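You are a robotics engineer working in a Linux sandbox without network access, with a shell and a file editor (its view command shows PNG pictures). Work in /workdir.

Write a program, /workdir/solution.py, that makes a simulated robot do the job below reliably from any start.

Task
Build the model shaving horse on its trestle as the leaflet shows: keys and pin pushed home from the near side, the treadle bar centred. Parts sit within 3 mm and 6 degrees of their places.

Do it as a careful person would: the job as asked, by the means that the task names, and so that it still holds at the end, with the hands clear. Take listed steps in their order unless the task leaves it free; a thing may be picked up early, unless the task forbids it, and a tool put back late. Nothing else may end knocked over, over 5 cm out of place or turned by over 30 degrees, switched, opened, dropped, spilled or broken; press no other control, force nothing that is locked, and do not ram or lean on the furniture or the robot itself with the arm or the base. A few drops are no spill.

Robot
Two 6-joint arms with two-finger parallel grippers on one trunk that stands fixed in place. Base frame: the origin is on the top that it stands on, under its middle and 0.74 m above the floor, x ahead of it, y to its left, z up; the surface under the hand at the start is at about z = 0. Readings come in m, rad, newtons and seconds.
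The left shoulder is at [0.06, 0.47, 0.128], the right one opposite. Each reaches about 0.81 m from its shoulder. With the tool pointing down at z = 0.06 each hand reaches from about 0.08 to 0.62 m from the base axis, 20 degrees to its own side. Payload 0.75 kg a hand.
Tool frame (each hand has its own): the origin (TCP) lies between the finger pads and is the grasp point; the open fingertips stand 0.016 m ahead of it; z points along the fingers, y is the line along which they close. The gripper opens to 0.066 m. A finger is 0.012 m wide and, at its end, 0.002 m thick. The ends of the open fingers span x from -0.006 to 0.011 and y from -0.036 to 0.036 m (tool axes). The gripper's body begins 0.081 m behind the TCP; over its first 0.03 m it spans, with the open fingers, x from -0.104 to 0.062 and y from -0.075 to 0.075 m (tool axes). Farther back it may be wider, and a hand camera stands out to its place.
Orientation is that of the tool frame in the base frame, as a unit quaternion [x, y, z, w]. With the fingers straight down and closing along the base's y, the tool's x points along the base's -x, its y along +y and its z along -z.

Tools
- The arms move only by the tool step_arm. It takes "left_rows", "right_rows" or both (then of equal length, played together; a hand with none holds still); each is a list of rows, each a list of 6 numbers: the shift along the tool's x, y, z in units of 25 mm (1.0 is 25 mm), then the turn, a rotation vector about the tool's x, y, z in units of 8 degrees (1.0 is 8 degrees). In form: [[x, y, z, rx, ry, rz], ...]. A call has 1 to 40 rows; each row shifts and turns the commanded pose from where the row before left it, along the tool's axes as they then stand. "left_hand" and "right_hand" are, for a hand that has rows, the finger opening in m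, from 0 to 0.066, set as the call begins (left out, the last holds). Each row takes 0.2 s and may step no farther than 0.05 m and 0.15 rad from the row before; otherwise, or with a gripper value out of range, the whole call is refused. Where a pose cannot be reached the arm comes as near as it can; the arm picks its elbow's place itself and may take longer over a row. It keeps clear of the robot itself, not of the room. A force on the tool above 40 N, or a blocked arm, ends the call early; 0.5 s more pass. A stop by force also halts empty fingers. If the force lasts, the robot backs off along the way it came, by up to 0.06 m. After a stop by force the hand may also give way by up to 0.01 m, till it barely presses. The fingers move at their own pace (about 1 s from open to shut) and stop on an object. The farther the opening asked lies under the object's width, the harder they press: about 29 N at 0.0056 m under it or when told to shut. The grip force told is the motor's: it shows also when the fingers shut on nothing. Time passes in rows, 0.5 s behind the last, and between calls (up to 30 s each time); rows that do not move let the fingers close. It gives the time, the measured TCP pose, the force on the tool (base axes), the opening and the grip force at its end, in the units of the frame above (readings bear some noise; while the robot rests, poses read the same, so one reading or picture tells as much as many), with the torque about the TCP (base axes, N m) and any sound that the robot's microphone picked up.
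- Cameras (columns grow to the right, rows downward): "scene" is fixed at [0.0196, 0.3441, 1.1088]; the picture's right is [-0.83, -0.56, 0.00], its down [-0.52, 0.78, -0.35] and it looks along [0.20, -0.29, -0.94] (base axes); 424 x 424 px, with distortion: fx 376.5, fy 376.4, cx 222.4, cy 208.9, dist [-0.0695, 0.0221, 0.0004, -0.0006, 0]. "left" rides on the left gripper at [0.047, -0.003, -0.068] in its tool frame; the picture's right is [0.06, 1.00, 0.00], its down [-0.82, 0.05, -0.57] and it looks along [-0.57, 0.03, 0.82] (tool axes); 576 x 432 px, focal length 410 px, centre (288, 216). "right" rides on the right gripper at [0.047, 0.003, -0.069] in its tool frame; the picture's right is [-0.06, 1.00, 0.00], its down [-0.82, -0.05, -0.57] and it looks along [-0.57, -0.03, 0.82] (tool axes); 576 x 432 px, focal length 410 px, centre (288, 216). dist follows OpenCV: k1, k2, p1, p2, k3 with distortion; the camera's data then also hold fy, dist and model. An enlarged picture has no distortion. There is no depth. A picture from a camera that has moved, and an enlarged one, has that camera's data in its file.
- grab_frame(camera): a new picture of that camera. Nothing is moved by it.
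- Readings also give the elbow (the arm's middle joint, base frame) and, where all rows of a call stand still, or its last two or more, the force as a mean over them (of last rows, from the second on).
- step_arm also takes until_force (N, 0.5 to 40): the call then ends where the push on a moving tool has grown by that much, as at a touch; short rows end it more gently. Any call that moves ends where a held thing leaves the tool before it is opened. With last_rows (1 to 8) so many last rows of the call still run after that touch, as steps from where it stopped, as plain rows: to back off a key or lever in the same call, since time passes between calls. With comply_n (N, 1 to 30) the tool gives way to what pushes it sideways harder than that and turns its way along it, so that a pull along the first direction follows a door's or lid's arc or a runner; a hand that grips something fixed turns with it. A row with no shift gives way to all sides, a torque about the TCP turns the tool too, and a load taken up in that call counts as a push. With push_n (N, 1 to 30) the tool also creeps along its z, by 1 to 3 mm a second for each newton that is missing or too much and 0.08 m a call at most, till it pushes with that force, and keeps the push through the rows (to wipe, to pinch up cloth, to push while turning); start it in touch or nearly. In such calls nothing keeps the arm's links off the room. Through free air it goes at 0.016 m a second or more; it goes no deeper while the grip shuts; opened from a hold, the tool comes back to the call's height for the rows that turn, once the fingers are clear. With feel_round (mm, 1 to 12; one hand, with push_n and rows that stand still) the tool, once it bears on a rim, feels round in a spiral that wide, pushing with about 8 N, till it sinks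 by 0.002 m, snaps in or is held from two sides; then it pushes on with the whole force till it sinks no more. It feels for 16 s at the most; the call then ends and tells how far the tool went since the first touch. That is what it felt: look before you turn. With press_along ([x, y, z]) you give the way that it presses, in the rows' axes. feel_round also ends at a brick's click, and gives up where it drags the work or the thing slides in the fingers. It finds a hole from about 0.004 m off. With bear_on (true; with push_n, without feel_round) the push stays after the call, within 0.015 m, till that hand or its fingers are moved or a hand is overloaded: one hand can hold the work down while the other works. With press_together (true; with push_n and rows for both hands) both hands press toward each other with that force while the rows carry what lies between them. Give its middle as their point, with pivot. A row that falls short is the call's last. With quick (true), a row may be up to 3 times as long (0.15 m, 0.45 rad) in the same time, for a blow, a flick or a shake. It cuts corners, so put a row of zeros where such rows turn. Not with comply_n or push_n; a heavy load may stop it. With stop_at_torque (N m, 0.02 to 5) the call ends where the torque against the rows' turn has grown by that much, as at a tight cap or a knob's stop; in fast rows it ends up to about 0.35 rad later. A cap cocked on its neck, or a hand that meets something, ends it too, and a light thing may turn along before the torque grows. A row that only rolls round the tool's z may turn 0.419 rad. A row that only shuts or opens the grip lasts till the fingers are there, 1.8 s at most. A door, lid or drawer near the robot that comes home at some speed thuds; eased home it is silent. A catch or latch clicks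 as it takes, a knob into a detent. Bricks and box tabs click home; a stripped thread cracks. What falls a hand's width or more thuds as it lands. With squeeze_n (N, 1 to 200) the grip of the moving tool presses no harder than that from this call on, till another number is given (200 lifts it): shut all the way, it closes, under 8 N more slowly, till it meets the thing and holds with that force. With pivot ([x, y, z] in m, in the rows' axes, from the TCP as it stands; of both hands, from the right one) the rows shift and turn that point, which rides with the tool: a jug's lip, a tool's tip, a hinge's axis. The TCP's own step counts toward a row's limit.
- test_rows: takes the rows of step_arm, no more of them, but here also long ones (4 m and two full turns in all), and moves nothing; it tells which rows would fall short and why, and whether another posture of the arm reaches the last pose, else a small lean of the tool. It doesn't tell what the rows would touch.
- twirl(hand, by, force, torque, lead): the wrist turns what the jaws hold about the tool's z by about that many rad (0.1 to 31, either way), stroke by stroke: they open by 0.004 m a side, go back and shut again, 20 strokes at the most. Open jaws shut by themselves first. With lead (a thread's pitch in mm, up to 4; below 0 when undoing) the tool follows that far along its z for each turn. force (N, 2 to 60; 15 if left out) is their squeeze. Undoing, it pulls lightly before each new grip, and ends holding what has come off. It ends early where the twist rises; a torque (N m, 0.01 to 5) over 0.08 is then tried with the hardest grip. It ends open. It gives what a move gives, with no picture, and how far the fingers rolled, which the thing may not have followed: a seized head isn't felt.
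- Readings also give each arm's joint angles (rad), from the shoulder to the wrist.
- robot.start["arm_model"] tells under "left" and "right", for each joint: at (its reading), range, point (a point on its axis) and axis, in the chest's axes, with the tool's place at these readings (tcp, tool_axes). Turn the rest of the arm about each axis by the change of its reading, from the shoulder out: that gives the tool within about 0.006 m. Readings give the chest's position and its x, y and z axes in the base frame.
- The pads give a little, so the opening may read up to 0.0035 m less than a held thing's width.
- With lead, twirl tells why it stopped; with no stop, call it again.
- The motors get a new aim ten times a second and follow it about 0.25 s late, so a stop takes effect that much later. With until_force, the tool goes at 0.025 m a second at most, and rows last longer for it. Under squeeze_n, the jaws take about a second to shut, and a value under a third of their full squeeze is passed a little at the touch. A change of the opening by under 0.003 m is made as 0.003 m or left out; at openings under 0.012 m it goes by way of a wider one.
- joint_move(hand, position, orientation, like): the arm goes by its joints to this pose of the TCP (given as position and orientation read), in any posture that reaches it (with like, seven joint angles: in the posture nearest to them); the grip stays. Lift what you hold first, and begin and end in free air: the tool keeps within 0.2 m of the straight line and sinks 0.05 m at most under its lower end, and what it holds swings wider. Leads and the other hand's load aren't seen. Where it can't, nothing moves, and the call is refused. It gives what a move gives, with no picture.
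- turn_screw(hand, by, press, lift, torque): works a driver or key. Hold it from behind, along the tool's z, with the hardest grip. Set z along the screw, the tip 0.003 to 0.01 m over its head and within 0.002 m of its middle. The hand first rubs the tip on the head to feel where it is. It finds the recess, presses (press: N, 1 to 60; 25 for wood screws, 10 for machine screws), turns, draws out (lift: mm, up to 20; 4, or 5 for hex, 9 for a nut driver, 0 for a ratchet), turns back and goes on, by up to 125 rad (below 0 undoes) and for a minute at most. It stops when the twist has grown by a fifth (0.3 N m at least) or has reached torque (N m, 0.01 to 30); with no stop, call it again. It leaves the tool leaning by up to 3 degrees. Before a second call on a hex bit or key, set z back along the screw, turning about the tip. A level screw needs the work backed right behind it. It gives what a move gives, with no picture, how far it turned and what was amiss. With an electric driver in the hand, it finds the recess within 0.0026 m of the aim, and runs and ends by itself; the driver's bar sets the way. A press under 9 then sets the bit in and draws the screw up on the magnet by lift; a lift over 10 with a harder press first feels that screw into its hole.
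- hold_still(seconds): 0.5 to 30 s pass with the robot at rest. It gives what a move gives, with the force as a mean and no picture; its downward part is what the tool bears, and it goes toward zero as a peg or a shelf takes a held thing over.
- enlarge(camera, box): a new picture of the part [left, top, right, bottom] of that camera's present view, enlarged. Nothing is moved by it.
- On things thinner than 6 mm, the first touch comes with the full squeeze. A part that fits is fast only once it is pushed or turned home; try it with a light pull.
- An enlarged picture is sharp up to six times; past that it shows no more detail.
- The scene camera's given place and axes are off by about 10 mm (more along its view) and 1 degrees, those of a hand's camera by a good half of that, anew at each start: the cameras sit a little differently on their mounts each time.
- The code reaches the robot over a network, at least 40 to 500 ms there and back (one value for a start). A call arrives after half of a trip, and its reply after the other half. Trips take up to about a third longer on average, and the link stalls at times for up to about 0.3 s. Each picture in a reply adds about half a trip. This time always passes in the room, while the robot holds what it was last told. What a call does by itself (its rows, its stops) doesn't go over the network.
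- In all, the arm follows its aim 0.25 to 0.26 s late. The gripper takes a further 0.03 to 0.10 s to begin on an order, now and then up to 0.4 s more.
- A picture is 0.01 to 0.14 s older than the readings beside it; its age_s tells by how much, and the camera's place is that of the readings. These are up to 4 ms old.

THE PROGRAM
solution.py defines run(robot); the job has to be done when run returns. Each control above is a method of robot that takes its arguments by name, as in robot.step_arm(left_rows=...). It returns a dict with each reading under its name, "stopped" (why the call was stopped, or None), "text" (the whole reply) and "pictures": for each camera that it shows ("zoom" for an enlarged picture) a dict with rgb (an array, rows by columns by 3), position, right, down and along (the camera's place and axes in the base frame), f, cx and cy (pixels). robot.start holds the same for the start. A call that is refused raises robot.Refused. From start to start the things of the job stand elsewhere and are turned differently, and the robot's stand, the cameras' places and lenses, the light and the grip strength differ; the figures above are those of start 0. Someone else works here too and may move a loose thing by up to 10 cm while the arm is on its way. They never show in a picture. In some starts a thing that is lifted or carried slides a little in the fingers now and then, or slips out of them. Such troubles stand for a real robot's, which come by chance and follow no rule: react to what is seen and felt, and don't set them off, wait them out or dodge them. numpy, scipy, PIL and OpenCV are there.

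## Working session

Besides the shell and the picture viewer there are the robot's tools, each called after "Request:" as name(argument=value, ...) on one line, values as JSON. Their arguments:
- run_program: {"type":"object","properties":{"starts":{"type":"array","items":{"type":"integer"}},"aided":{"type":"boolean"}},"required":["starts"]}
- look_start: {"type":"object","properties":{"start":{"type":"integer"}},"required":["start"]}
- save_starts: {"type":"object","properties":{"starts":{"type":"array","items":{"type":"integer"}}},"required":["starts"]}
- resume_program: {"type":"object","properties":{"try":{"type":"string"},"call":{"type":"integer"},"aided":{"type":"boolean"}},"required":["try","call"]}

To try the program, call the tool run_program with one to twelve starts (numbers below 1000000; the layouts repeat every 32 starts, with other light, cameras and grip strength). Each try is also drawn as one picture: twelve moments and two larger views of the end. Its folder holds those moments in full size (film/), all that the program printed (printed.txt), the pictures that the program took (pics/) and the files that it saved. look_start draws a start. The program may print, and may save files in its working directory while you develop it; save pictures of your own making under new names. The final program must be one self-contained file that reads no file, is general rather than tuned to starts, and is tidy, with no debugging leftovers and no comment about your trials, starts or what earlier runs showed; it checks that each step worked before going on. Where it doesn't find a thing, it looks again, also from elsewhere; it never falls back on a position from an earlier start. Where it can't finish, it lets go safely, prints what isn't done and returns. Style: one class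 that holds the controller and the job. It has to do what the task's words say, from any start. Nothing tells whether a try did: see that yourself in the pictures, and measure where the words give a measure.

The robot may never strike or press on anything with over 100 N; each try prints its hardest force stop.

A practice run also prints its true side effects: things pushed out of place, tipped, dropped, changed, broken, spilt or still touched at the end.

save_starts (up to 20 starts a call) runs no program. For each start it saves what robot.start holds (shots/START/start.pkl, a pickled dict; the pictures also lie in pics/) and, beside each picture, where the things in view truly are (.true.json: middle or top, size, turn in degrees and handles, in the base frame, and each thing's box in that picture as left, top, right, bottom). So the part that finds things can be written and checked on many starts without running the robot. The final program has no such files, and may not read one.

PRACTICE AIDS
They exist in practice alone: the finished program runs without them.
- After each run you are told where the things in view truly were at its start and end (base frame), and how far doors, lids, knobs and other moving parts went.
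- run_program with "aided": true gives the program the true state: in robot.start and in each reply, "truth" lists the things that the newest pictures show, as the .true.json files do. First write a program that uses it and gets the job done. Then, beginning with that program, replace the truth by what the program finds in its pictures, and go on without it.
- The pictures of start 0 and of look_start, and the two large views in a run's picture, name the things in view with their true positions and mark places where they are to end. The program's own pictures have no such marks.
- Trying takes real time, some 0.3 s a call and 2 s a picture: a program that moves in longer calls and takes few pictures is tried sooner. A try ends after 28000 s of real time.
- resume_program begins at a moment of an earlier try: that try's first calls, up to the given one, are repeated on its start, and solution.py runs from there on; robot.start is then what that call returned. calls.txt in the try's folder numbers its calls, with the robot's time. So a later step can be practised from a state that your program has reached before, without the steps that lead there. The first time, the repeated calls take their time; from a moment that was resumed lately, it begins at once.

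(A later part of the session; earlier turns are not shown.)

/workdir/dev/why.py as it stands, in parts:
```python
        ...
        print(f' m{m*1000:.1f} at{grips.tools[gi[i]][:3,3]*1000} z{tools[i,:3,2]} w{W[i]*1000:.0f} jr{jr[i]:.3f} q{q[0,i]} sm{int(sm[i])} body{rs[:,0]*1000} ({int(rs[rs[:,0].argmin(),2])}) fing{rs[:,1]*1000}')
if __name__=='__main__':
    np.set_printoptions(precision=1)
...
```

Request:
run_program(starts=[675852,740007,337449,586717,487129,645910,230605,133211,890899,978929])

```text
start 675852: the program ran to its end; ended at 3051 s after 1225 calls; force stops 0; side effects: none; picture: runs/050_start675852/film.png
truly, at the start (base frame, m): model trestle middle [0.361, 0.032, 0.064], turned -90.0 degrees; cherry riser middle [0.479, 0.159, 0.045], turned 62.0 degrees; cherry riser middle [0.655, 0.317, 0.045], turned 99.0 degrees; slotted bridge middle [0.314, 0.373, 0.01], turned -91.0 degrees; maple lever middle [0.429, 0.309, 0.105], turned -105.0 degrees; walnut horse head middle [0.212, -0.092, 0.011], turned 89.0 degrees; brass pivot pin middle [0.349, -0.217, 0.016], turned -86.0 degrees; walnut treadle bar middle [0.355, -0.258, 0.016], turned -86.0 degrees; tapered walnut key middle [0.274, -0.321, 0.005], turned 116.0 degrees; tapered walnut key middle [0.361, -0.342, 0.017], turned -86.0 degrees; tapered walnut key middle [0.135, -0.358, 0.005], turned 70.0 degrees; cherry seat board middle [0.485, -0.434, 0.007], turned 2.0 degrees; green leather seat pad middle [0.14, 0.289, 0.008], turned 134.0 degrees; pin rest middle [0.358, -0.3, 0.007], turned -86.0 degrees; leaflet middle [0.616, -0.116, 0.133], turned -89.0 degrees; slotted block middle [0.445, 0.366, 0.012], turned -105.0 degrees
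truly, at the end (base frame, m): model trestle middle [0.361, 0.032, 0.064], turned -90.0 degrees; cherry riser middle [0.361, 0.187, 0.137], turned -90.0 degrees; cherry riser middle [0.361, 0.127, 0.136], turned -90.0 degrees; slotted bridge middle [0.361, 0.102, 0.147], turned -90.0 degrees; maple lever middle [0.361, 0.067, 0.116], turned -90.0 degrees; walnut horse head middle [0.362, 0.054, 0.178], turned -90.0 degrees; brass pivot pin middle [0.356, 0.067, 0.146], turned -90.0 degrees; walnut treadle bar middle [0.362, 0.067, 0.044], turned 90.0 degrees; tapered walnut key middle [0.362, 0.186, 0.163], turned -90.0 degrees; tapered walnut key middle [0.362, 0.126, 0.162], turned -90.0 degrees; tapered walnut key middle [0.362, 0.067, 0.194], turned -90.0 degrees; cherry seat board middle [0.361, -0.098, 0.114], turned 90.0 degrees; green leather seat pad middle [0.361, -0.098, 0.129], turned 90.0 degrees; pin rest middle [0.358, -0.3, 0.007], turned -86.0 degrees; slotted block middle [0.444, 0.367, 0.012], turned -106.0 degrees; paint carton middle [0.319, -0.655, 0.01], turned -86.0 degrees
truly, parts that move: tan card box left front ear turns from 90 (shut) to 0 (open) degrees: -0 at the start, -0 to -0 on the way, -0 at the end; tan card box inner wall turns from 90 (shut) to 0 (open) degrees: -0 at the start, -0 to -0 on the way, -0 at the end; tan card box wall top turns from 90 (shut) to 0 (open) degrees: -0 at the start, -0 to -0 on the way, -0 at the end; tan card box front wall turns from 90 (shut) to 0 (open) degrees: -0 at the start, -0 to -0 on the way, -0 at the end
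The shaving horse is built.

start 740007: the program ran to its end; ended at 2448 s after 1183 calls; force stops 0; side effects: none; picture: runs/050_start740007/film.png
truly, at the start (base frame, m): model trestle middle [0.339, 0.032, 0.064], turned -90.0 degrees; cherry riser middle [0.439, 0.451, 0.045], turned -46.0 degrees; cherry riser middle [0.489, 0.012, 0.045], turned -74.0 degrees; slotted bridge middle [0.316, 0.408, 0.01], turned -97.0 degrees; maple lever middle [0.544, 0.266, 0.105], turned -101.0 degrees; walnut horse head middle [0.462, -0.451, 0.011], turned -105.0 degrees; brass pivot pin middle [0.23, -0.218, 0.016], turned -78.0 degrees; walnut treadle bar middle [0.242, -0.259, 0.016], turned -78.0 degrees; tapered walnut key middle [0.251, -0.3, 0.017], turned -78.0 degrees; tapered walnut key middle [0.366, -0.417, 0.005], turned 116.0 degrees; cherry seat board middle [0.42, -0.274, 0.007], turned 25.0 degrees; green leather seat pad middle [0.192, 0.129, 0.008], turned 37.0 degrees; pin rest middle [0.251, -0.3, 0.007], turned -78.0 degrees; leaflet middle [0.635, -0.111, 0.133], turned -89.0 degrees; slotted block middle [0.555, 0.324, 0.012], turned -101.0 degrees
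truly, at the end (base frame, m): model trestle middle [0.339, 0.032, 0.064], turned -90.0 degrees; cherry riser middle [0.339, 0.187, 0.137], turned -90.0 degrees; cherry riser middle [0.339, 0.127, 0.136], turned -90.0 degrees; slotted bridge middle [0.339, 0.101, 0.147], turned -90.0 degrees; maple lever middle [0.339, 0.067, 0.116], turned -90.0 degrees; walnut horse head middle [0.339, 0.053, 0.178], turned -90.0 degrees; brass pivot pin middle [0.336, 0.066, 0.146], turned -90.0 degrees; walnut treadle bar middle [0.339, 0.068, 0.044], turned 90.0 degrees; tapered walnut key middle [0.34, 0.186, 0.163], turned -90.0 degrees; tapered walnut key middle [0.338, 0.126, 0.162], turned -90.0 degrees; tapered walnut key middle [0.34, 0.065, 0.194], turned -90.0 degrees; cherry seat board middle [0.34, -0.097, 0.114], turned -90.0 degrees; green leather seat pad middle [0.34, -0.097, 0.129], turned -90.0 degrees; pin rest middle [0.251, -0.3, 0.007], turned -78.0 degrees; slotted block middle [0.555, 0.324, 0.012], turned -101.0 degrees; paint carton middle [0.319, -0.655, 0.01], turned -86.0 degrees
truly, parts that move: tan card box inner wall turns from 90 (shut) to 0 (open) degrees: -0 at the start, -0 to -0 on the way, -0 at the end; tan card box left front ear turns from 90 (shut) to 0 (open) degrees: -0 at the start, -0 to -0 on the way, -0 at the end; tan card box wall top turns from 90 (shut) to 0 (open) degrees: -0 at the start, -0 to -0 on the way, -0 at the end; tan card box front wall turns from 90 (shut) to 0 (open) degrees: -0 at the start, -0 to -0 on the way, -0 at the end
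The shaving horse is built.

start 337449: the program ran to its end; ended at 2697 s after 1246 calls; force stops 0; side effects: none; picture: runs/050_start337449/film.png
truly, at the start (base frame, m): model trestle middle [0.327, 0.025, 0.064], turned -81.0 degrees; cherry riser middle [0.629, 0.429, 0.045], turned -128.0 degrees; cherry riser middle [0.539, 0.449, 0.045], turned -151.0 degrees; slotted bridge middle [0.312, 0.423, 0.01], turned -94.0 degrees; maple lever middle [0.454, 0.3, 0.105], turned -81.0 degrees; walnut horse head middle [0.513, 0.114, 0.011], turned 147.0 degrees; brass pivot pin middle [0.358, -0.251, 0.016], turned -92.0 degrees; walnut treadle bar middle [0.359, -0.294, 0.016], turned -92.0 degrees; tapered walnut key middle [0.216, -0.321, 0.005], turned -149.0 degrees; tapered walnut key middle [0.389, -0.426, 0.005], turned -164.0 degrees; cherry seat board middle [0.477, -0.322, 0.007], turned 168.0 degrees; green leather seat pad middle [0.153, 0.305, 0.008], turned 5.0 degrees; pin rest middle [0.358, -0.336, 0.007], turned -92.0 degrees; leaflet middle [0.641, -0.179, 0.133], turned -87.0 degrees; slotted block middle [0.445, 0.359, 0.012], turned -81.0 degrees
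truly, at the end (base frame, m): model trestle middle [0.328, 0.025, 0.064], turned -81.0 degrees; cherry riser middle [0.312, 0.118, 0.136], turned -81.0 degrees; cherry riser middle [0.303, 0.177, 0.137], turned -81.0 degrees; slotted bridge middle [0.317, 0.093, 0.147], turned -81.0 degrees; maple lever middle [0.322, 0.058, 0.116], turned -81.0 degrees; walnut horse head middle [0.324, 0.045, 0.178], turned -81.0 degrees; brass pivot pin middle [0.318, 0.057, 0.146], turned -81.0 degrees; walnut treadle bar middle [0.322, 0.058, 0.044], turned 99.0 degrees; tapered walnut key middle [0.304, 0.177, 0.163], turned -80.0 degrees; tapered walnut key middle [0.322, 0.058, 0.194], turned -81.0 degrees; tapered walnut key middle [0.312, 0.117, 0.162], turned -81.0 degrees; cherry seat board middle [0.349, -0.103, 0.114], turned -80.0 degrees; green leather seat pad middle [0.349, -0.103, 0.129], turned 100.0 degrees; pin rest middle [0.358, -0.336, 0.007], turned -92.0 degrees; slotted block middle [0.444, 0.359, 0.012], turned -81.0 degrees; paint carton middle [0.319, -0.655, 0.01], turned -86.0 degrees
truly, parts that move: tan card box inner wall turns from 90 (shut) to 0 (open) degrees: -0 at the start, -0 to -0 on the way, -0 at the end; tan card box left front ear turns from 90 (shut) to 0 (open) degrees: -0 at the start, -0 to -0 on the way, -0 at the end; tan card box wall top turns from 90 (shut) to 0 (open) degrees: -0 at the start, -0 to -0 on the way, -0 at the end; tan card box front wall turns from 90 (shut) to 0 (open) degrees: -0 at the start, -0 to -0 on the way, -0 at the end
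The shaving horse is built.

start 586717: the program ran to its end; ended at 3206 s after 1431 calls; force stops 0; side effects: none; picture: runs/050_start586717/film.png
truly, at the start (base frame, m): model trestle middle [0.328, 0.026, 0.064], turned -96.0 degrees; cherry riser middle [0.154, 0.363, 0.045], turned 90.0 degrees; cherry riser middle [0.538, 0.445, 0.045], turned -16.0 degrees; slotted bridge middle [0.314, 0.389, 0.01], turned -110.0 degrees; maple lever middle [0.447, 0.31, 0.105], turned -90.0 degrees; walnut horse head middle [0.449, -0.256, 0.011], turned 115.0 degrees; brass pivot pin middle [0.329, -0.221, 0.016], turned -90.0 degrees; walnut treadle bar middle [0.332, -0.263, 0.016], turned -90.0 degrees; tapered walnut key middle [0.163, -0.293, 0.005], turned 5.0 degrees; tapered walnut key middle [0.357, -0.343, 0.015], turned 109.0 degrees; tapered walnut key middle [0.248, -0.321, 0.005], turned 152.0 degrees; cherry seat board middle [0.47, -0.375, 0.007], turned 52.0 degrees; green leather seat pad middle [0.138, 0.08, 0.008], turned 54.0 degrees; pin rest middle [0.332, -0.305, 0.007], turned -90.0 degrees; paint carton middle [0.319, -0.655, 0.01], turned -86.0 degrees; tan card box left front ear middle [0.243, -0.666, 0.002], turned to -0.0 degrees (shut 90.0, open 0.0)
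truly, at the end (base frame, m): model trestle middle [0.328, 0.026, 0.064], turned -96.0 degrees; cherry riser middle [0.338, 0.12, 0.136], turned -96.0 degrees; cherry riser middle [0.344, 0.179, 0.137], turned -96.0 degrees; slotted bridge middle [0.335, 0.095, 0.147], turned -96.0 degrees; maple lever middle [0.332, 0.059, 0.116], turned -96.0 degrees; walnut horse head middle [0.33, 0.047, 0.178], turned -96.0 degrees; brass pivot pin middle [0.328, 0.06, 0.146], turned -96.0 degrees; walnut treadle bar middle [0.33, 0.059, 0.044], turned 84.0 degrees; tapered walnut key middle [0.339, 0.119, 0.162], turned -96.0 degrees; tapered walnut key middle [0.332, 0.06, 0.194], turned -96.0 degrees; tapered walnut key middle [0.345, 0.179, 0.163], turned -95.0 degrees; cherry seat board middle [0.315, -0.103, 0.114], turned 85.0 degrees; green leather seat pad middle [0.315, -0.103, 0.129], turned 84.0 degrees; pin rest middle [0.332, -0.305, 0.007], turned -90.0 degrees; slotted block middle [0.447, 0.37, 0.012], turned -90.0 degrees; paint carton middle [0.319, -0.655, 0.01], turned -86.0 degrees
truly, parts that move: tan card box left front ear turns from 90 (shut) to 0 (open) degrees: -0 at the start, -0 to -0 on the way, -0 at the end; tan card box inner wall turns from 90 (shut) to 0 (open) degrees: -0 at the start, -0 to -0 on the way, -0 at the end; tan card box wall top turns from 90 (shut) to 0 (open) degrees: -0 at the start, -0 to -0 on the way, -0 at the end
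The shaving horse is built.

start 487129: the program ran to its end; ended at 2885 s after 1258 calls; force stops 0; side effects: none; picture: runs/050_start487129/film.png
truly, at the start (base frame, m): model trestle middle [0.288, 0.026, 0.064], turned 105.0 degrees; cherry riser middle [0.272, 0.353, 0.025], turned 1.0 degrees; cherry riser middle [0.097, 0.049, 0.045], turned 141.0 degrees; slotted bridge middle [0.235, 0.423, 0.01], turned -86.0 degrees; maple lever middle [0.343, 0.298, 0.105], turned -101.0 degrees; walnut horse head middle [0.083, -0.112, 0.011], turned 104.0 degrees; brass pivot pin middle [0.229, -0.221, 0.016], turned -90.0 degrees; walnut treadle bar middle [0.232, -0.263, 0.016], turned -90.0 degrees; tapered walnut key middle [0.295, -0.306, 0.005], turned -46.0 degrees; tapered walnut key middle [0.397, -0.345, 0.005], turned 135.0 degrees; cherry seat board middle [0.018, -0.32, 0.007], turned 82.0 degrees; green leather seat pad middle [0.089, 0.305, 0.008], turned 72.0 degrees; slotted block middle [0.354, 0.357, 0.012], turned -101.0 degrees; leaflet middle [0.541, -0.208, 0.133], turned -89.0 degrees; pin rest middle [0.232, -0.305, 0.007], turned -90.0 degrees
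truly, at the end (base frame, m): model trestle middle [0.288, 0.026, 0.064], turned 105.0 degrees; cherry riser middle [0.311, -0.066, 0.136], turned 104.0 degrees; cherry riser middle [0.326, -0.124, 0.137], turned 105.0 degrees; slotted bridge middle [0.305, -0.041, 0.147], turned 104.0 degrees; maple lever middle [0.296, -0.007, 0.116], turned 105.0 degrees; walnut horse head middle [0.293, 0.006, 0.178], turned 105.0 degrees; brass pivot pin middle [0.3, -0.006, 0.146], turned 104.0 degrees; walnut treadle bar middle [0.297, -0.007, 0.044], turned 104.0 degrees; tapered walnut key middle [0.311, -0.065, 0.162], turned 104.0 degrees; tapered walnut key middle [0.296, -0.007, 0.194], turned 104.0 degrees; tapered walnut key middle [0.326, -0.123, 0.163], turned 104.0 degrees; cherry seat board middle [0.255, 0.151, 0.114], turned 104.0 degrees; green leather seat pad middle [0.255, 0.151, 0.129], turned 105.0 degrees; slotted block middle [0.354, 0.357, 0.012], turned -101.0 degrees; pin rest middle [0.232, -0.306, 0.007], turned -90.0 degrees; leaflet middle [0.541, -0.208, 0.133], turned -89.0 degrees
truly, parts that move: tan card box left front ear turns from 90 (shut) to 0 (open) degrees: -0 at the start, -0 to -0 on the way, -0 at the end; tan card box inner wall turns from 90 (shut) to 0 (open) degrees: -0 at the start, -0 to -0 on the way, -0 at the end; tan card box wall top turns from 90 (shut) to 0 (open) degrees: -0 at the start, -0 to -0 on the way, -0 at the end
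The shaving horse is built.

start 645910: the program ran to its end; ended at 2544 s after 1216 calls; force stops 0; side effects: none; picture: runs/050_start645910/film.png
truly, at the start (base frame, m): model trestle middle [0.359, 0.023, 0.064], turned -88.0 degrees; cherry riser middle [0.609, 0.196, 0.045], turned 86.0 degrees; cherry riser middle [0.225, 0.253, 0.045], turned -79.0 degrees; slotted bridge middle [0.335, 0.362, 0.01], turned -85.0 degrees; maple lever middle [0.463, 0.358, 0.105], turned -84.0 degrees; walnut horse head middle [0.215, -0.029, 0.011], turned 145.0 degrees; brass pivot pin middle [0.255, -0.241, 0.016], turned -90.0 degrees; walnut treadle bar middle [0.258, -0.283, 0.016], turned -90.0 degrees; tapered walnut key middle [0.258, -0.325, 0.017], turned -90.0 degrees; tapered walnut key middle [0.258, -0.367, 0.017], turned -90.0 degrees; tapered walnut key middle [0.377, -0.408, 0.005], turned -76.0 degrees; cherry seat board middle [0.454, -0.251, 0.007], turned -179.0 degrees; green leather seat pad middle [0.101, 0.13, 0.008], turned 112.0 degrees; pin rest middle [0.258, -0.325, 0.007], turned -90.0 degrees; leaflet middle [0.641, -0.155, 0.133], turned -92.0 degrees; slotted block middle [0.457, 0.418, 0.012], turned -84.0 degrees
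truly, at the end (base frame, m): model trestle middle [0.359, 0.023, 0.064], turned -88.0 degrees; cherry riser middle [0.356, 0.118, 0.136], turned -87.0 degrees; cherry riser middle [0.353, 0.177, 0.137], turned -87.0 degrees; slotted bridge middle [0.357, 0.092, 0.147], turned -88.0 degrees; maple lever middle [0.358, 0.058, 0.116], turned -88.0 degrees; walnut horse head middle [0.359, 0.044, 0.178], turned -88.0 degrees; brass pivot pin middle [0.355, 0.057, 0.146], turned -88.0 degrees; walnut treadle bar middle [0.358, 0.059, 0.044], turned 92.0 degrees; tapered walnut key middle [0.356, 0.117, 0.162], turned -88.0 degrees; tapered walnut key middle [0.359, 0.057, 0.194], turned -88.0 degrees; tapered walnut key middle [0.354, 0.177, 0.163], turned -86.0 degrees; cherry seat board middle [0.365, -0.107, 0.114], turned -87.0 degrees; green leather seat pad middle [0.365, -0.107, 0.129], turned -88.0 degrees; pin rest middle [0.258, -0.327, 0.007], turned -90.0 degrees; slotted block middle [0.456, 0.418, 0.012], turned -85.0 degrees; paint carton middle [0.319, -0.655, 0.01], turned -86.0 degrees
truly, parts that move: tan card box inner wall turns from 90 (shut) to 0 (open) degrees: -0 at the start, -0 to -0 on the way, -0 at the end; tan card box left front ear turns from 90 (shut) to 0 (open) degrees: -0 at the start, -0 to -0 on the way, -0 at the end; tan card box wall top turns from 90 (shut) to 0 (open) degrees: -0 at the start, -0 to -0 on the way, -0 at the end
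The shaving horse is built.

start 230605: the program ran to its end; ended at 3456 s after 1449 calls; force stops 0; side effects: none; picture: runs/050_start230605/film.png
truly, at the start (base frame, m): model trestle middle [0.336, -0.009, 0.064], turned -95.0 degrees; cherry riser middle [0.134, 0.069, 0.045], turned -137.0 degrees; cherry riser middle [0.515, 0.183, 0.045], turned -129.0 degrees; slotted bridge middle [0.247, 0.386, 0.01], turned -78.0 degrees; maple lever middle [0.379, 0.314, 0.105], turned -95.0 degrees; walnut horse head middle [0.146, -0.169, 0.011], turned -171.0 degrees; brass pivot pin middle [0.284, -0.296, 0.016], turned -89.0 degrees; walnut treadle bar middle [0.288, -0.338, 0.016], turned -89.0 degrees; tapered walnut key middle [0.393, -0.258, 0.005], turned -45.0 degrees; tapered walnut key middle [0.289, -0.422, 0.017], turned -89.0 degrees; tapered walnut key middle [0.406, -0.354, 0.005], turned -160.0 degrees; cherry seat board middle [0.138, -0.312, 0.007], turned -163.0 degrees; green leather seat pad middle [0.094, 0.263, 0.008], turned 78.0 degrees; leaflet middle [0.581, -0.115, 0.133], turned -91.0 degrees; pin rest middle [0.288, -0.38, 0.007], turned -89.0 degrees; slotted block middle [0.385, 0.373, 0.012], turned -95.0 degrees
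truly, at the end (base frame, m): model trestle middle [0.336, -0.009, 0.064], turned -95.0 degrees; cherry riser middle [0.344, 0.085, 0.136], turned -95.0 degrees; cherry riser middle [0.349, 0.144, 0.137], turned -95.0 degrees; slotted bridge middle [0.342, 0.059, 0.147], turned -95.0 degrees; maple lever middle [0.339, 0.024, 0.116], turned -95.0 degrees; walnut horse head middle [0.337, 0.012, 0.178], turned -95.0 degrees; walnut treadle bar middle [0.341, 0.023, 0.044], turned 86.0 degrees; tapered walnut key middle [0.344, 0.084, 0.162], turned -95.0 degrees; tapered walnut key middle [0.338, 0.025, 0.194], turned -95.0 degrees; tapered walnut key middle [0.349, 0.144, 0.163], turned -95.0 degrees; cherry seat board middle [0.325, -0.139, 0.114], turned 85.0 degrees; green leather seat pad middle [0.325, -0.139, 0.129], turned 85.0 degrees; slotted block middle [0.383, 0.375, 0.012], turned -96.0 degrees; pin rest middle [0.288, -0.38, 0.007], turned -89.0 degrees; leaflet middle [0.581, -0.115, 0.133], turned -91.0 degrees
truly, parts that move: tan card box inner wall turns from 90 (shut) to 0 (open) degrees: -0 at the start, -0 to -0 on the way, -0 at the end; tan card box left front ear turns from 90 (shut) to 0 (open) degrees: -0 at the start, -0 to -0 on the way, -0 at the end
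The shaving horse is built.

start 133211: the program ran to its end; ended at 3745 s after 1545 calls; force stops 0; side effects: none; picture: runs/050_start133211/film.png
truly, at the start (base frame, m): model trestle middle [0.298, 0.024, 0.064], turned -87.0 degrees; cherry riser middle [0.605, 0.177, 0.045], turned -4.0 degrees; cherry riser middle [0.112, 0.108, 0.045], turned 23.0 degrees; slotted bridge middle [0.288, 0.362, 0.01], turned -96.0 degrees; maple lever middle [0.402, 0.352, 0.105], turned -101.0 degrees; walnut horse head middle [0.391, -0.485, 0.011], turned -104.0 degrees; brass pivot pin middle [0.279, -0.221, 0.016], turned -90.0 degrees; walnut treadle bar middle [0.282, -0.263, 0.016], turned -90.0 degrees; tapered walnut key middle [0.128, -0.286, 0.005], turned 155.0 degrees; tapered walnut key middle [0.363, -0.393, 0.005], turned -114.0 degrees; cherry seat board middle [0.447, -0.372, 0.007], turned 163.0 degrees; green leather seat pad middle [0.063, 0.215, 0.008], turned -114.0 degrees; leaflet middle [0.529, -0.075, 0.133], turned -92.0 degrees; pin rest middle [0.282, -0.305, 0.007], turned -90.0 degrees; slotted block middle [0.414, 0.411, 0.012], turned -101.0 degrees
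truly, at the end (base frame, m): model trestle middle [0.301, 0.028, 0.064], turned -87.0 degrees; cherry riser middle [0.298, 0.122, 0.136], turned -87.0 degrees; cherry riser middle [0.295, 0.182, 0.137], turned -87.0 degrees; slotted bridge middle [0.299, 0.097, 0.147], turned -87.0 degrees; maple lever middle [0.3, 0.063, 0.116], turned -87.0 degrees; walnut horse head middle [0.301, 0.048, 0.178], turned -87.0 degrees; brass pivot pin middle [0.296, 0.062, 0.146], turned -87.0 degrees; walnut treadle bar middle [0.298, 0.064, 0.044], turned 91.0 degrees; tapered walnut key middle [0.301, 0.061, 0.194], turned -87.0 degrees; tapered walnut key middle [0.296, 0.182, 0.163], turned -87.0 degrees; tapered walnut key middle [0.299, 0.122, 0.162], turned -87.0 degrees; cherry seat board middle [0.307, -0.102, 0.114], turned -88.0 degrees; green leather seat pad middle [0.307, -0.102, 0.129], turned -88.0 degrees; slotted block middle [0.413, 0.411, 0.012], turned -102.0 degrees; pin rest middle [0.282, -0.305, 0.007], turned -90.0 degrees; paint carton middle [0.269, -0.655, 0.01], turned -86.0 degrees
truly, parts that move: tan card box left front ear turns from 90 (shut) to 0 (open) degrees: -0 at the start, -0 to -0 on the way, -0 at the end; tan card box inner wall turns from 90 (shut) to 0 (open) degrees: -0 at the start, -0 to -0 on the way, -0 at the end; tan card box wall top turns from 90 (shut) to 0 (open) degrees: -0 at the start, -0 to -0 on the way, -0 at the end
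The shaving horse is built.

start 890899: the program ran to its end; ended at 3199 s after 1405 calls; force stops 0; side effects: none; picture: runs/050_start890899/film.png
truly, at the start (base frame, m): model trestle middle [0.412, 0.046, 0.064], turned -95.0 degrees; cherry riser middle [0.571, 0.165, 0.045], turned 80.0 degrees; cherry riser middle [0.643, 0.406, 0.015], turned -35.0 degrees; slotted bridge middle [0.14, 0.081, 0.01], turned -178.0 degrees; maple lever middle [0.523, 0.309, 0.105], turned -87.0 degrees; walnut horse head middle [0.16, -0.317, 0.011], turned 125.0 degrees; brass pivot pin middle [0.329, -0.221, 0.016], turned -90.0 degrees; walnut treadle bar middle [0.332, -0.263, 0.016], turned -90.0 degrees; tapered walnut key middle [0.332, -0.305, 0.017], turned -90.0 degrees; tapered walnut key middle [0.42, -0.406, 0.005], turned -73.0 degrees; tapered walnut key middle [0.238, -0.397, 0.005], turned -13.0 degrees; cherry seat board middle [0.437, -0.343, 0.007], turned -84.0 degrees; green leather seat pad middle [0.177, 0.285, 0.008], turned -77.0 degrees; pin rest middle [0.332, -0.305, 0.007], turned -90.0 degrees; leaflet middle [0.624, -0.13, 0.133], turned -94.0 degrees; slotted block middle [0.52, 0.369, 0.012], turned -87.0 degrees
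truly, at the end (base frame, m): model trestle middle [0.416, 0.051, 0.064], turned -95.0 degrees; cherry riser middle [0.43, 0.205, 0.137], turned -95.0 degrees; cherry riser middle [0.424, 0.145, 0.136], turned -95.0 degrees; slotted bridge middle [0.422, 0.12, 0.147], turned -95.0 degrees; maple lever middle [0.419, 0.085, 0.116], turned -95.0 degrees; walnut horse head middle [0.418, 0.072, 0.178], turned -95.0 degrees; brass pivot pin middle [0.415, 0.085, 0.146], turned -96.0 degrees; walnut treadle bar middle [0.42, 0.086, 0.044], turned -95.0 degrees; tapered walnut key middle [0.42, 0.084, 0.194], turned -96.0 degrees; tapered walnut key middle [0.431, 0.204, 0.163], turned -95.0 degrees; tapered walnut key middle [0.425, 0.144, 0.162], turned -96.0 degrees; cherry seat board middle [0.403, -0.079, 0.114], turned 85.0 degrees; green leather seat pad middle [0.404, -0.079, 0.129], turned 84.0 degrees; pin rest middle [0.332, -0.306, 0.007], turned -90.0 degrees; slotted block middle [0.52, 0.369, 0.012], turned -87.0 degrees; paint carton middle [0.319, -0.655, 0.01], turned -86.0 degrees
truly, parts that move: tan card box left front ear turns from 90 (shut) to 0 (open) degrees: -0 at the start, -0 to -0 on the way, -0 at the end; tan card box inner wall turns from 90 (shut) to 0 (open) degrees: -0 at the start, -0 to -0 on the way, -0 at the end; tan card box wall top turns from 90 (shut) to 0 (open) degrees: -0 at the start, -0 to -0 on the way, -0 at the end
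The shaving horse is built.

start 978929: the program ran to its end; ended at 3498 s after 1354 calls; force stops 0; side effects: none; picture: runs/050_start978929/film.png
truly, at the start (base frame, m): model trestle middle [0.359, -0.027, 0.064], turned -100.0 degrees; cherry riser middle [0.514, 0.169, 0.045], turned 72.0 degrees; cherry riser middle [0.469, 0.254, 0.045], turned -107.0 degrees; slotted bridge middle [0.362, 0.484, 0.01], turned 9.0 degrees; maple lever middle [0.357, 0.259, 0.105], turned -81.0 degrees; walnut horse head middle [0.123, -0.256, 0.011], turned 141.0 degrees; brass pivot pin middle [0.289, -0.288, 0.016], turned -88.0 degrees; walnut treadle bar middle [0.294, -0.33, 0.016], turned -88.0 degrees; tapered walnut key middle [0.295, -0.372, 0.017], turned -88.0 degrees; tapered walnut key middle [0.222, -0.489, 0.005], turned -60.0 degrees; cherry seat board middle [0.415, -0.481, 0.007], turned -48.0 degrees; green leather seat pad middle [0.104, 0.245, 0.008], turned -120.0 degrees; pin rest middle [0.295, -0.372, 0.007], turned -88.0 degrees; leaflet middle [0.588, -0.189, 0.133], turned -87.0 degrees; slotted block middle [0.348, 0.318, 0.012], turned -81.0 degrees
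truly, at the end (base frame, m): model trestle middle [0.36, -0.026, 0.064], turned -100.0 degrees; cherry riser middle [0.376, 0.068, 0.136], turned -100.0 degrees; cherry riser middle [0.386, 0.127, 0.137], turned -100.0 degrees; slotted bridge middle [0.372, 0.043, 0.147], turned -100.0 degrees; maple lever middle [0.366, 0.009, 0.116], turned -100.0 degrees; walnut horse head middle [0.364, -0.005, 0.178], turned -100.0 degrees; brass pivot pin middle [0.363, 0.009, 0.146], turned -100.0 degrees; walnut treadle bar middle [0.367, 0.01, 0.044], turned 81.0 degrees; tapered walnut key middle [0.377, 0.067, 0.162], turned -100.0 degrees; tapered walnut key middle [0.387, 0.126, 0.163], turned -99.0 degrees; cherry seat board middle [0.339, -0.153, 0.114], turned -100.0 degrees; green leather seat pad middle [0.338, -0.153, 0.129], turned -100.0 degrees; slotted block middle [0.348, 0.318, 0.012], turned -81.0 degrees; pin rest middle [0.295, -0.374, 0.007], turned -88.0 degrees; leaflet middle [0.588, -0.189, 0.133], turned -87.0 degrees
truly, parts that move: tan card box inner wall turns from 90 (shut) to 0 (open) degrees: -0 at the start, -0 to -0 on the way, -0 at the end; tan card box left front ear turns from 90 (shut) to 0 (open) degrees: -0 at the start, -0 to -0 on the way, -0 at the end; tan card box wall top turns from 90 (shut) to 0 (open) degrees: -0 at the start, -0 to -0 on the way, -0 at the end
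The shaving horse is built.
```

```bash
cd /workdir; ls runs/050_start230605 runs/050_start230605/film
```

```text
runs/050_start230605:
calls.txt
film
film.png
pics
printed.txt
solution.py

runs/050_start230605/film:
00_0s.png
01_70s.png
02_153s.png
03_287s.png
04_563s.png
05_862s.png
06_1183s.png
07_1626s.png
08_2225s.png
09_2602s.png
10_3043s.png
11_3456s.png
```

View /workdir/runs/050_start230605/film.png

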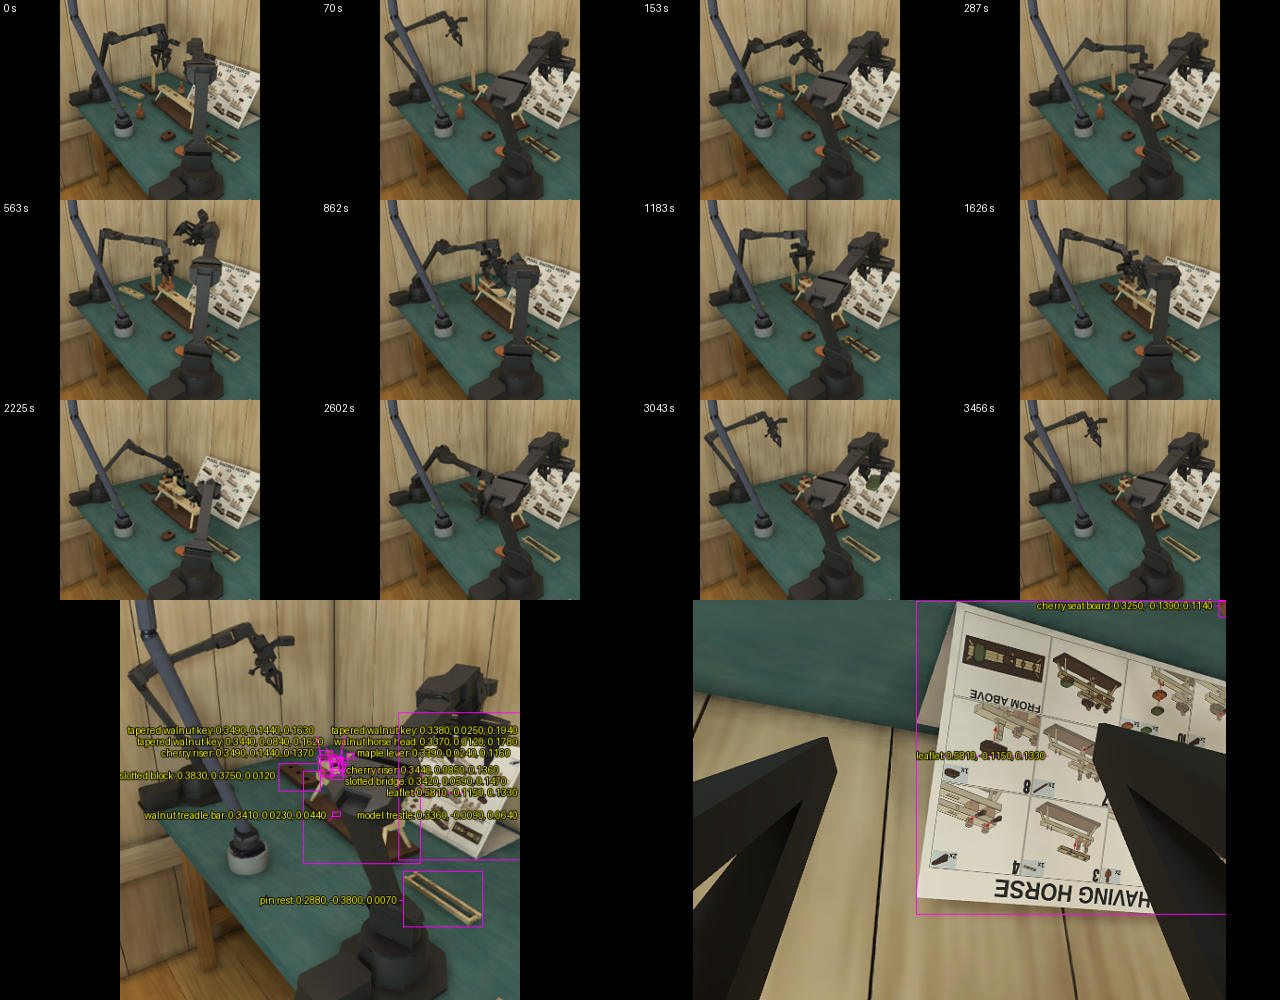

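View /workdir/runs/050_start978929/film.png

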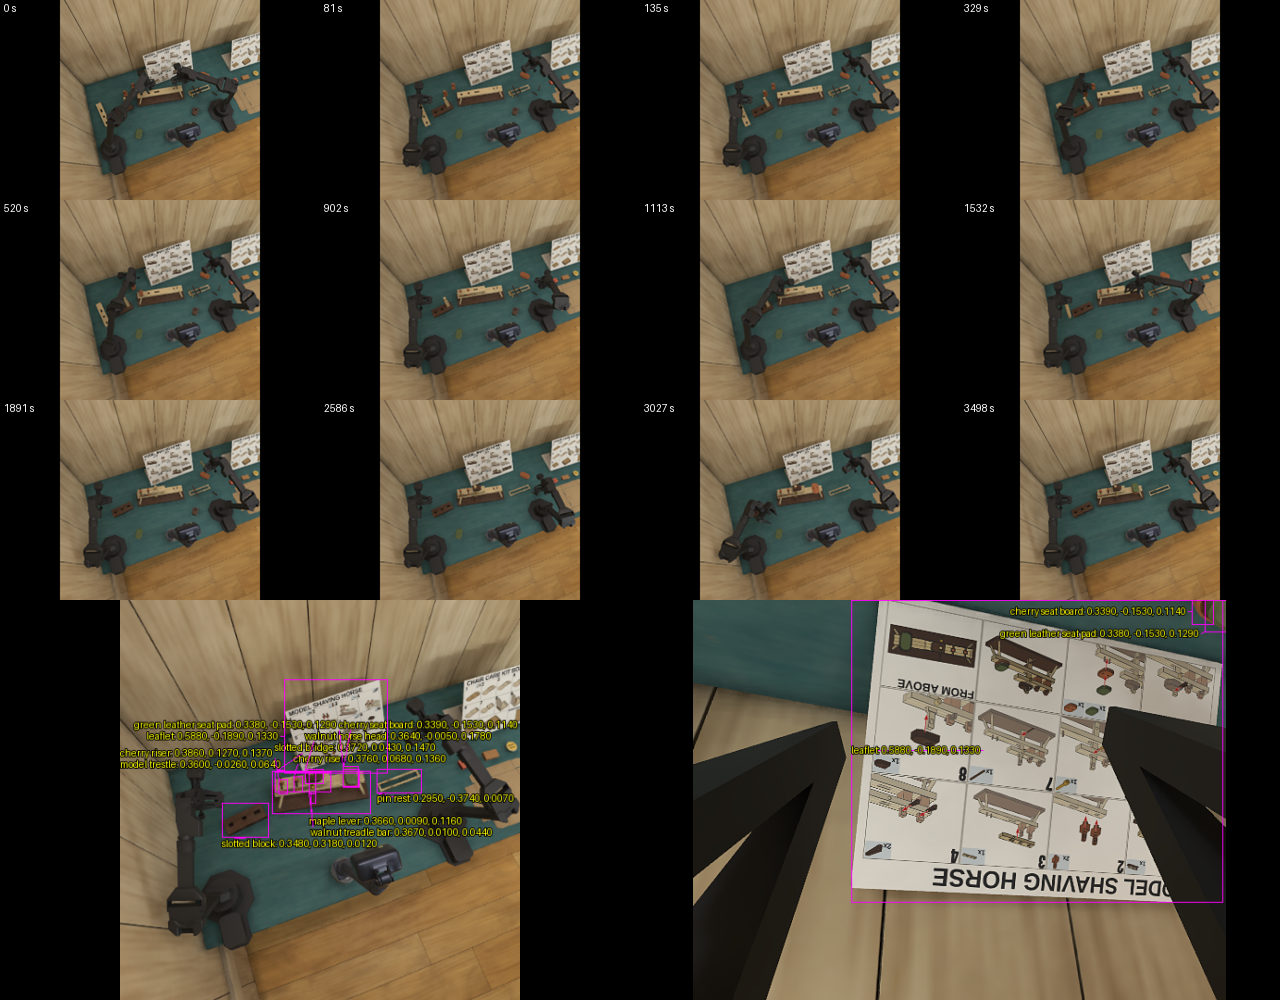

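```bash
cd /workdir && cat tail_pics pic; ls runs/050_start230605/pics | tail -24 | tr '\n' ' '; ls runs/050_start978929/pics | tail -24 | tr '\n' ' '
python3 - <<'E'
import glob,cv2,numpy as np
rows=[]
for s in (230605,978929):
    fs=sorted(glob.glob(f'runs/050_start{s}/pics/*.png'),key=lambda f:int(f.split('/')[-1].split('_')[0]))[-12:]
    ims=[]
    for f in fs:
        im=cv2.resize(cv2.imread(f),(384,288)); cv2.putText(im,f'{s} '+f.split('/')[-1],(4,16),0,0.5,(0,255,255),1); ims.append(im)
    cv2.imwrite(f'/tmp/m{s}.png',np.concatenate([np.concatenate(ims[i:i+4],1) for i in (0,4,8)],0))
E
```

```text
#!/bin/bash
# tail_pics RUN from to n [scale]: n evenly chosen pictures between two calls
d=$(ls -d runs/$1* | head -1)
L=$(awk -v a=$2 -v b=$3 '$1>=a && $1<=b && ($4=="grab_frame"||$4=="enlarge"){print $1}' $d/calls.txt | python3 -c "
import sys; v=sys.stdin.read().split(); n=min($4,len(v)); print(' '.join(v[round(i*(len(v)-1)/max(n-1,1))] for i in range(n)))")
./pic $1 6 $L >/dev/null; python3 -c "
import cv2; i=cv2.imread('/tmp/m.png'); cv2.imwrite('/tmp/m.png',cv2.resize(i,None,fx=${5:-.6},fy=${5:-.6},interpolation=cv2.INTER_AREA))"
#!/usr/bin/env python3
"""pic RUN cols call...: pictures taken at these calls"""
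import sys,glob,os,cv2,numpy as np
d=glob.glob(f'/workdir/runs/{sys.argv[1]}*')[0]; cols=int(sys.argv[2])
calls=[int(l.split()[0]) for l in open(d+'/calls.txt') if l[0].isdigit() and l.split()[3] in('grab_frame','enlarge')]
fs=sorted((f for f in glob.glob(d+'/pics/*.png') if not os.path.basename(f).startswith('000_')),key=lambda f:int(os.path.basename(f).split('_')[0]))
ims=[]
for n in map(int,sys.argv[3:]):
    k=min(range(len(calls)),key=lambda k:abs(calls[k]-n)); im=cv2.resize(cv2.imread(fs[k]),(480,360)); cv2.putText(im,str(calls[k]),(3,15),0,.5,(0,255,255)); ims.append(im); print(fs[k])
while len(ims)%cols: ims.append(ims[0]*0)
cv2.imwrite('/tmp/m.png',np.vstack([np.hstack(ims[i:i+cols]) for i in range(0,len(ims),cols)]))
976_zoom.json 976_zoom.png 978_left.json 978_left.png 979_zoom.json 979_zoom.png 981_left.json 981_left.png 982_zoom.json 982_zoom.png 984_left.json 984_left.png 985_zoom.json 985_zoom.png 987_left.json 987_left.png 988_zoom.json 988_zoom.png 993_left.json 993_left.png 994_zoom.json 994_zoom.png 998_right.json 998_right.png 963_zoom.json 963_zoom.png 965_left.json 965_left.png 966_zoom.json 966_zoom.png 968_left.json 968_left.png 969_zoom.json 969_zoom.png 971_left.json 971_left.png 972_zoom.json 972_zoom.png 977_left.json 977_left.png 978_zoom.json 978_zoom.png 986_zoom.json 986_zoom.png 990_right.json 990_right.png 994_right.json 994_right.png 
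```

View /tmp/m230605.png

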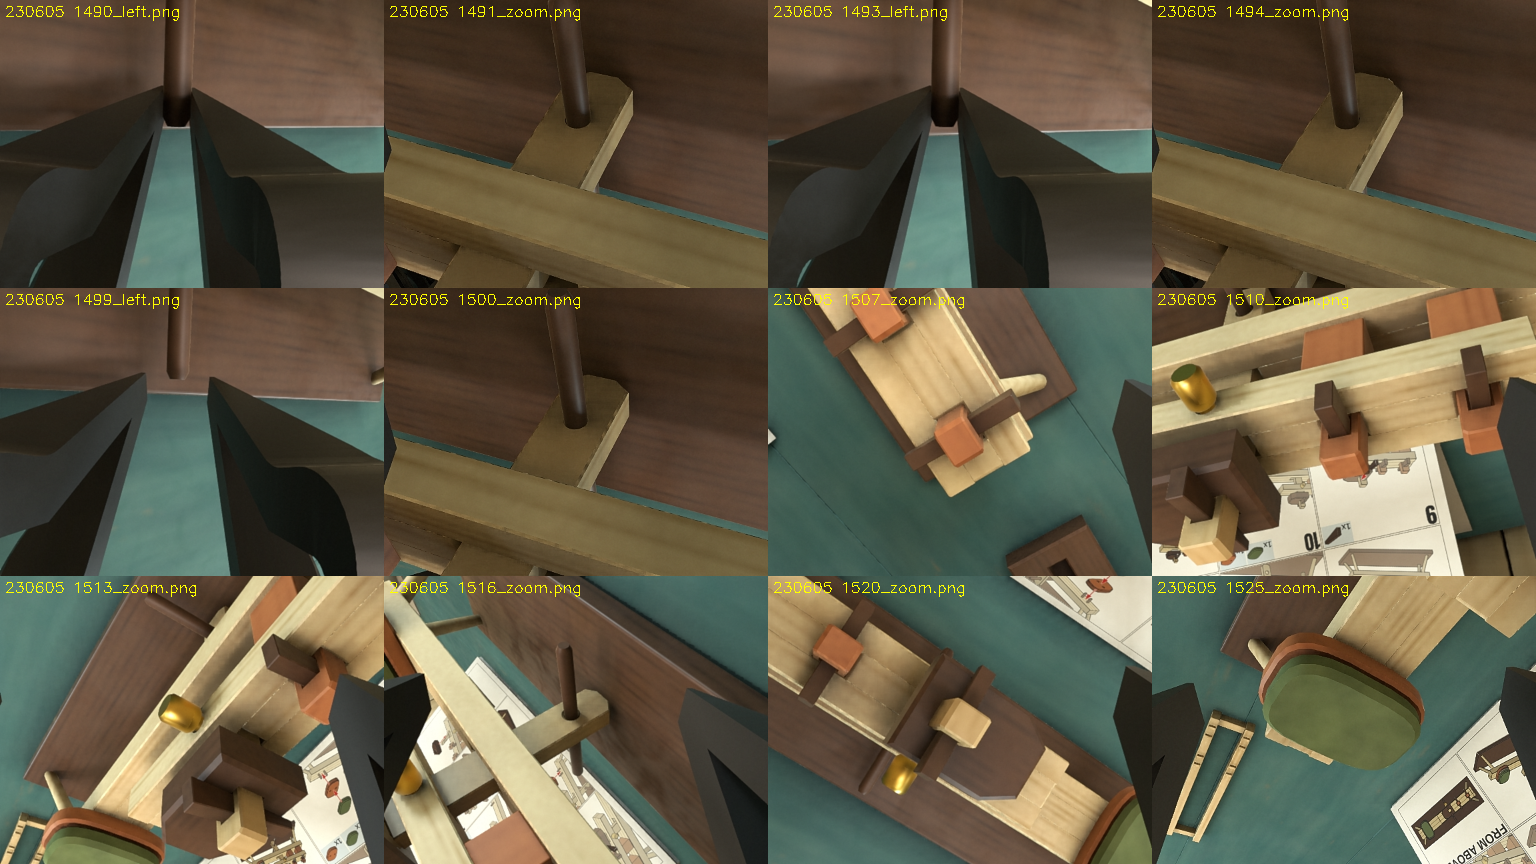

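View /tmp/m978929.png

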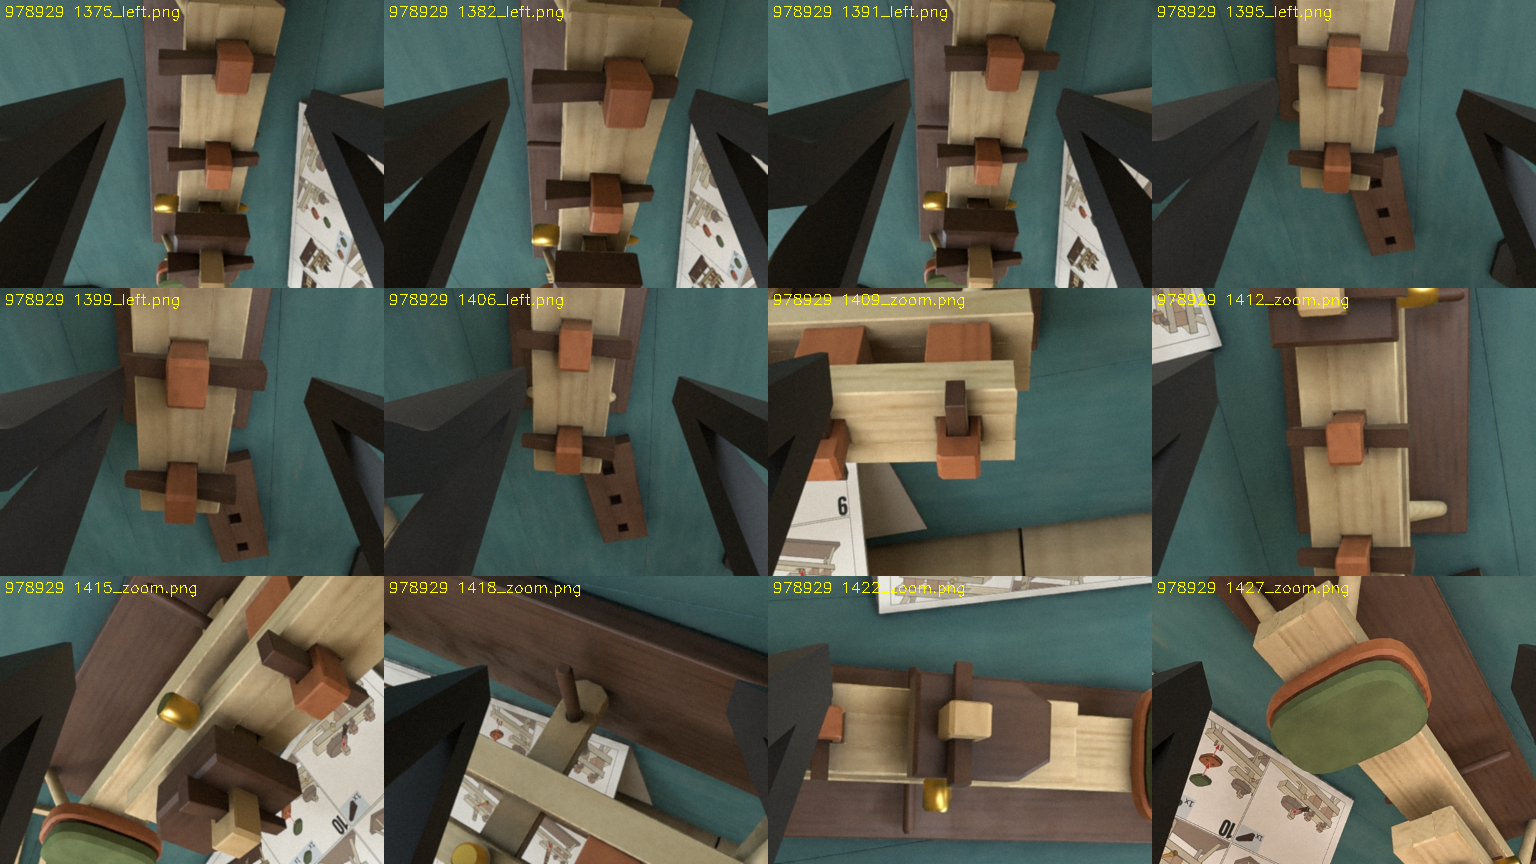

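```bash
cd /workdir && sed -n '1,6p;400,412p' runs/050_start230605/calls.txt | cut -c1-200; for r in runs/050_*; do echo -n "$(basename $r) squeezes: "; grep -c "squeeze_n" $r/calls.txt; done; awk '{print $4}' runs/050_start230605/calls.txt | sort | uniq -c
```

```text
1 0.9 s joint_move
2 5.8 s step_arm
3 6.8 s joint_move
4 10.9 s step_arm
5 12.0 s joint_move
6 16.2 s step_arm
400 987.3 s step_arm
401 989.1 s step_arm
402 991.6 s step_arm
403 992.6 s step_arm
404 996.0 s step_arm
405 997.5 s step_arm
406 1000.3 s step_arm
407 1000.6 s grab_frame
408 1001.9 s joint_move
409 1007.8 s step_arm
410 1010.6 s joint_move
411 1018.3 s step_arm
412 1019.4 s joint_move
050_start133211 squeezes: 0
050_start230605 squeezes: 0
050_start337449 squeezes: 0
050_start487129 squeezes: 0
050_start586717 squeezes: 0
050_start645910 squeezes: 0
050_start675852 squeezes: 0
050_start740007 squeezes: 0
050_start890899 squeezes: 0
050_start978929 squeezes: 0
    177 enlarge
    225 grab_frame
    202 joint_move
    845 step_arm
```

```bash
cd /workdir && cat > dev/picks.py <<'E'
"""picks.py RUN: the hand picture after each squeeze (found by the calls' durations)"""
import sys,glob,os,cv2,numpy as np
def picks(d):
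    L=[l.split() for l in open(d+'/calls.txt') if l[0].isdigit()]
    n=[int(l[0]) for l in L]; t=np.array([float(l[1]) for l in L]); k=[l[3] for l in L]; dt=np.diff(np.r_[0,t])
    lat=np.percentile([x for x,y in zip(dt,k) if y=='step_arm'],1)
    calls=[a for a,b in zip(n,k) if b in('grab_frame','enlarge')]
    fs=sorted((f for f in glob.glob(d+'/pics/*.png') if not os.path.basename(f).startswith('000_')),key=lambda f:int(os.path.basename(f).split('_')[0]))
    out=[]
    for i in range(len(n)-5):
        if k[i:i+3]==['step_arm']*3 and dt[i]<lat+0.55 and 1.45<dt[i+1]-lat<2.2 and 0.25<dt[i+2]-lat<1.0:
            j=next((j for j in range(i+3,len(n)) if k[j]=='grab_frame'),None)
            if j and j-i<7: out.append((n[j],j-i,fs[calls.index(n[j])]))
    return out
if __name__=='__main__':
    rows=[]
    for r in sys.argv[1:]:
        d=glob.glob(f'/workdir/runs/{r}*')[0]; P=picks(d); print(r,len(P),[(a,b) for a,b,c in P])
        ims=[]
        for a,b,f in P:
            im=cv2.resize(cv2.imread(f)[20:300,120:456],(132,110),interpolation=cv2.INTER_AREA); cv2.putText(im,f'{a}',(2,11),0,.4,(0,255,255)); ims.append(im)
        lab=np.zeros((110,132,3),np.uint8); cv2.putText(lab,r.split('start')[-1],(5,60),0,.7,(255,255,255)); ims=[lab]+ims
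        while len(ims)%12: ims.append(lab*0)
        rows+=[np.hstack(ims[i:i+12]) for i in range(0,len(ims),12)]
    cv2.imwrite('/tmp/m.png',np.vstack(rows))
E
python3 dev/picks.py 050_start{133211,230605,586717,890899,978929}
```

```text
050_start133211 0 []
050_start230605 0 []
050_start586717 0 []
050_start890899 0 []
050_start978929 0 []
```

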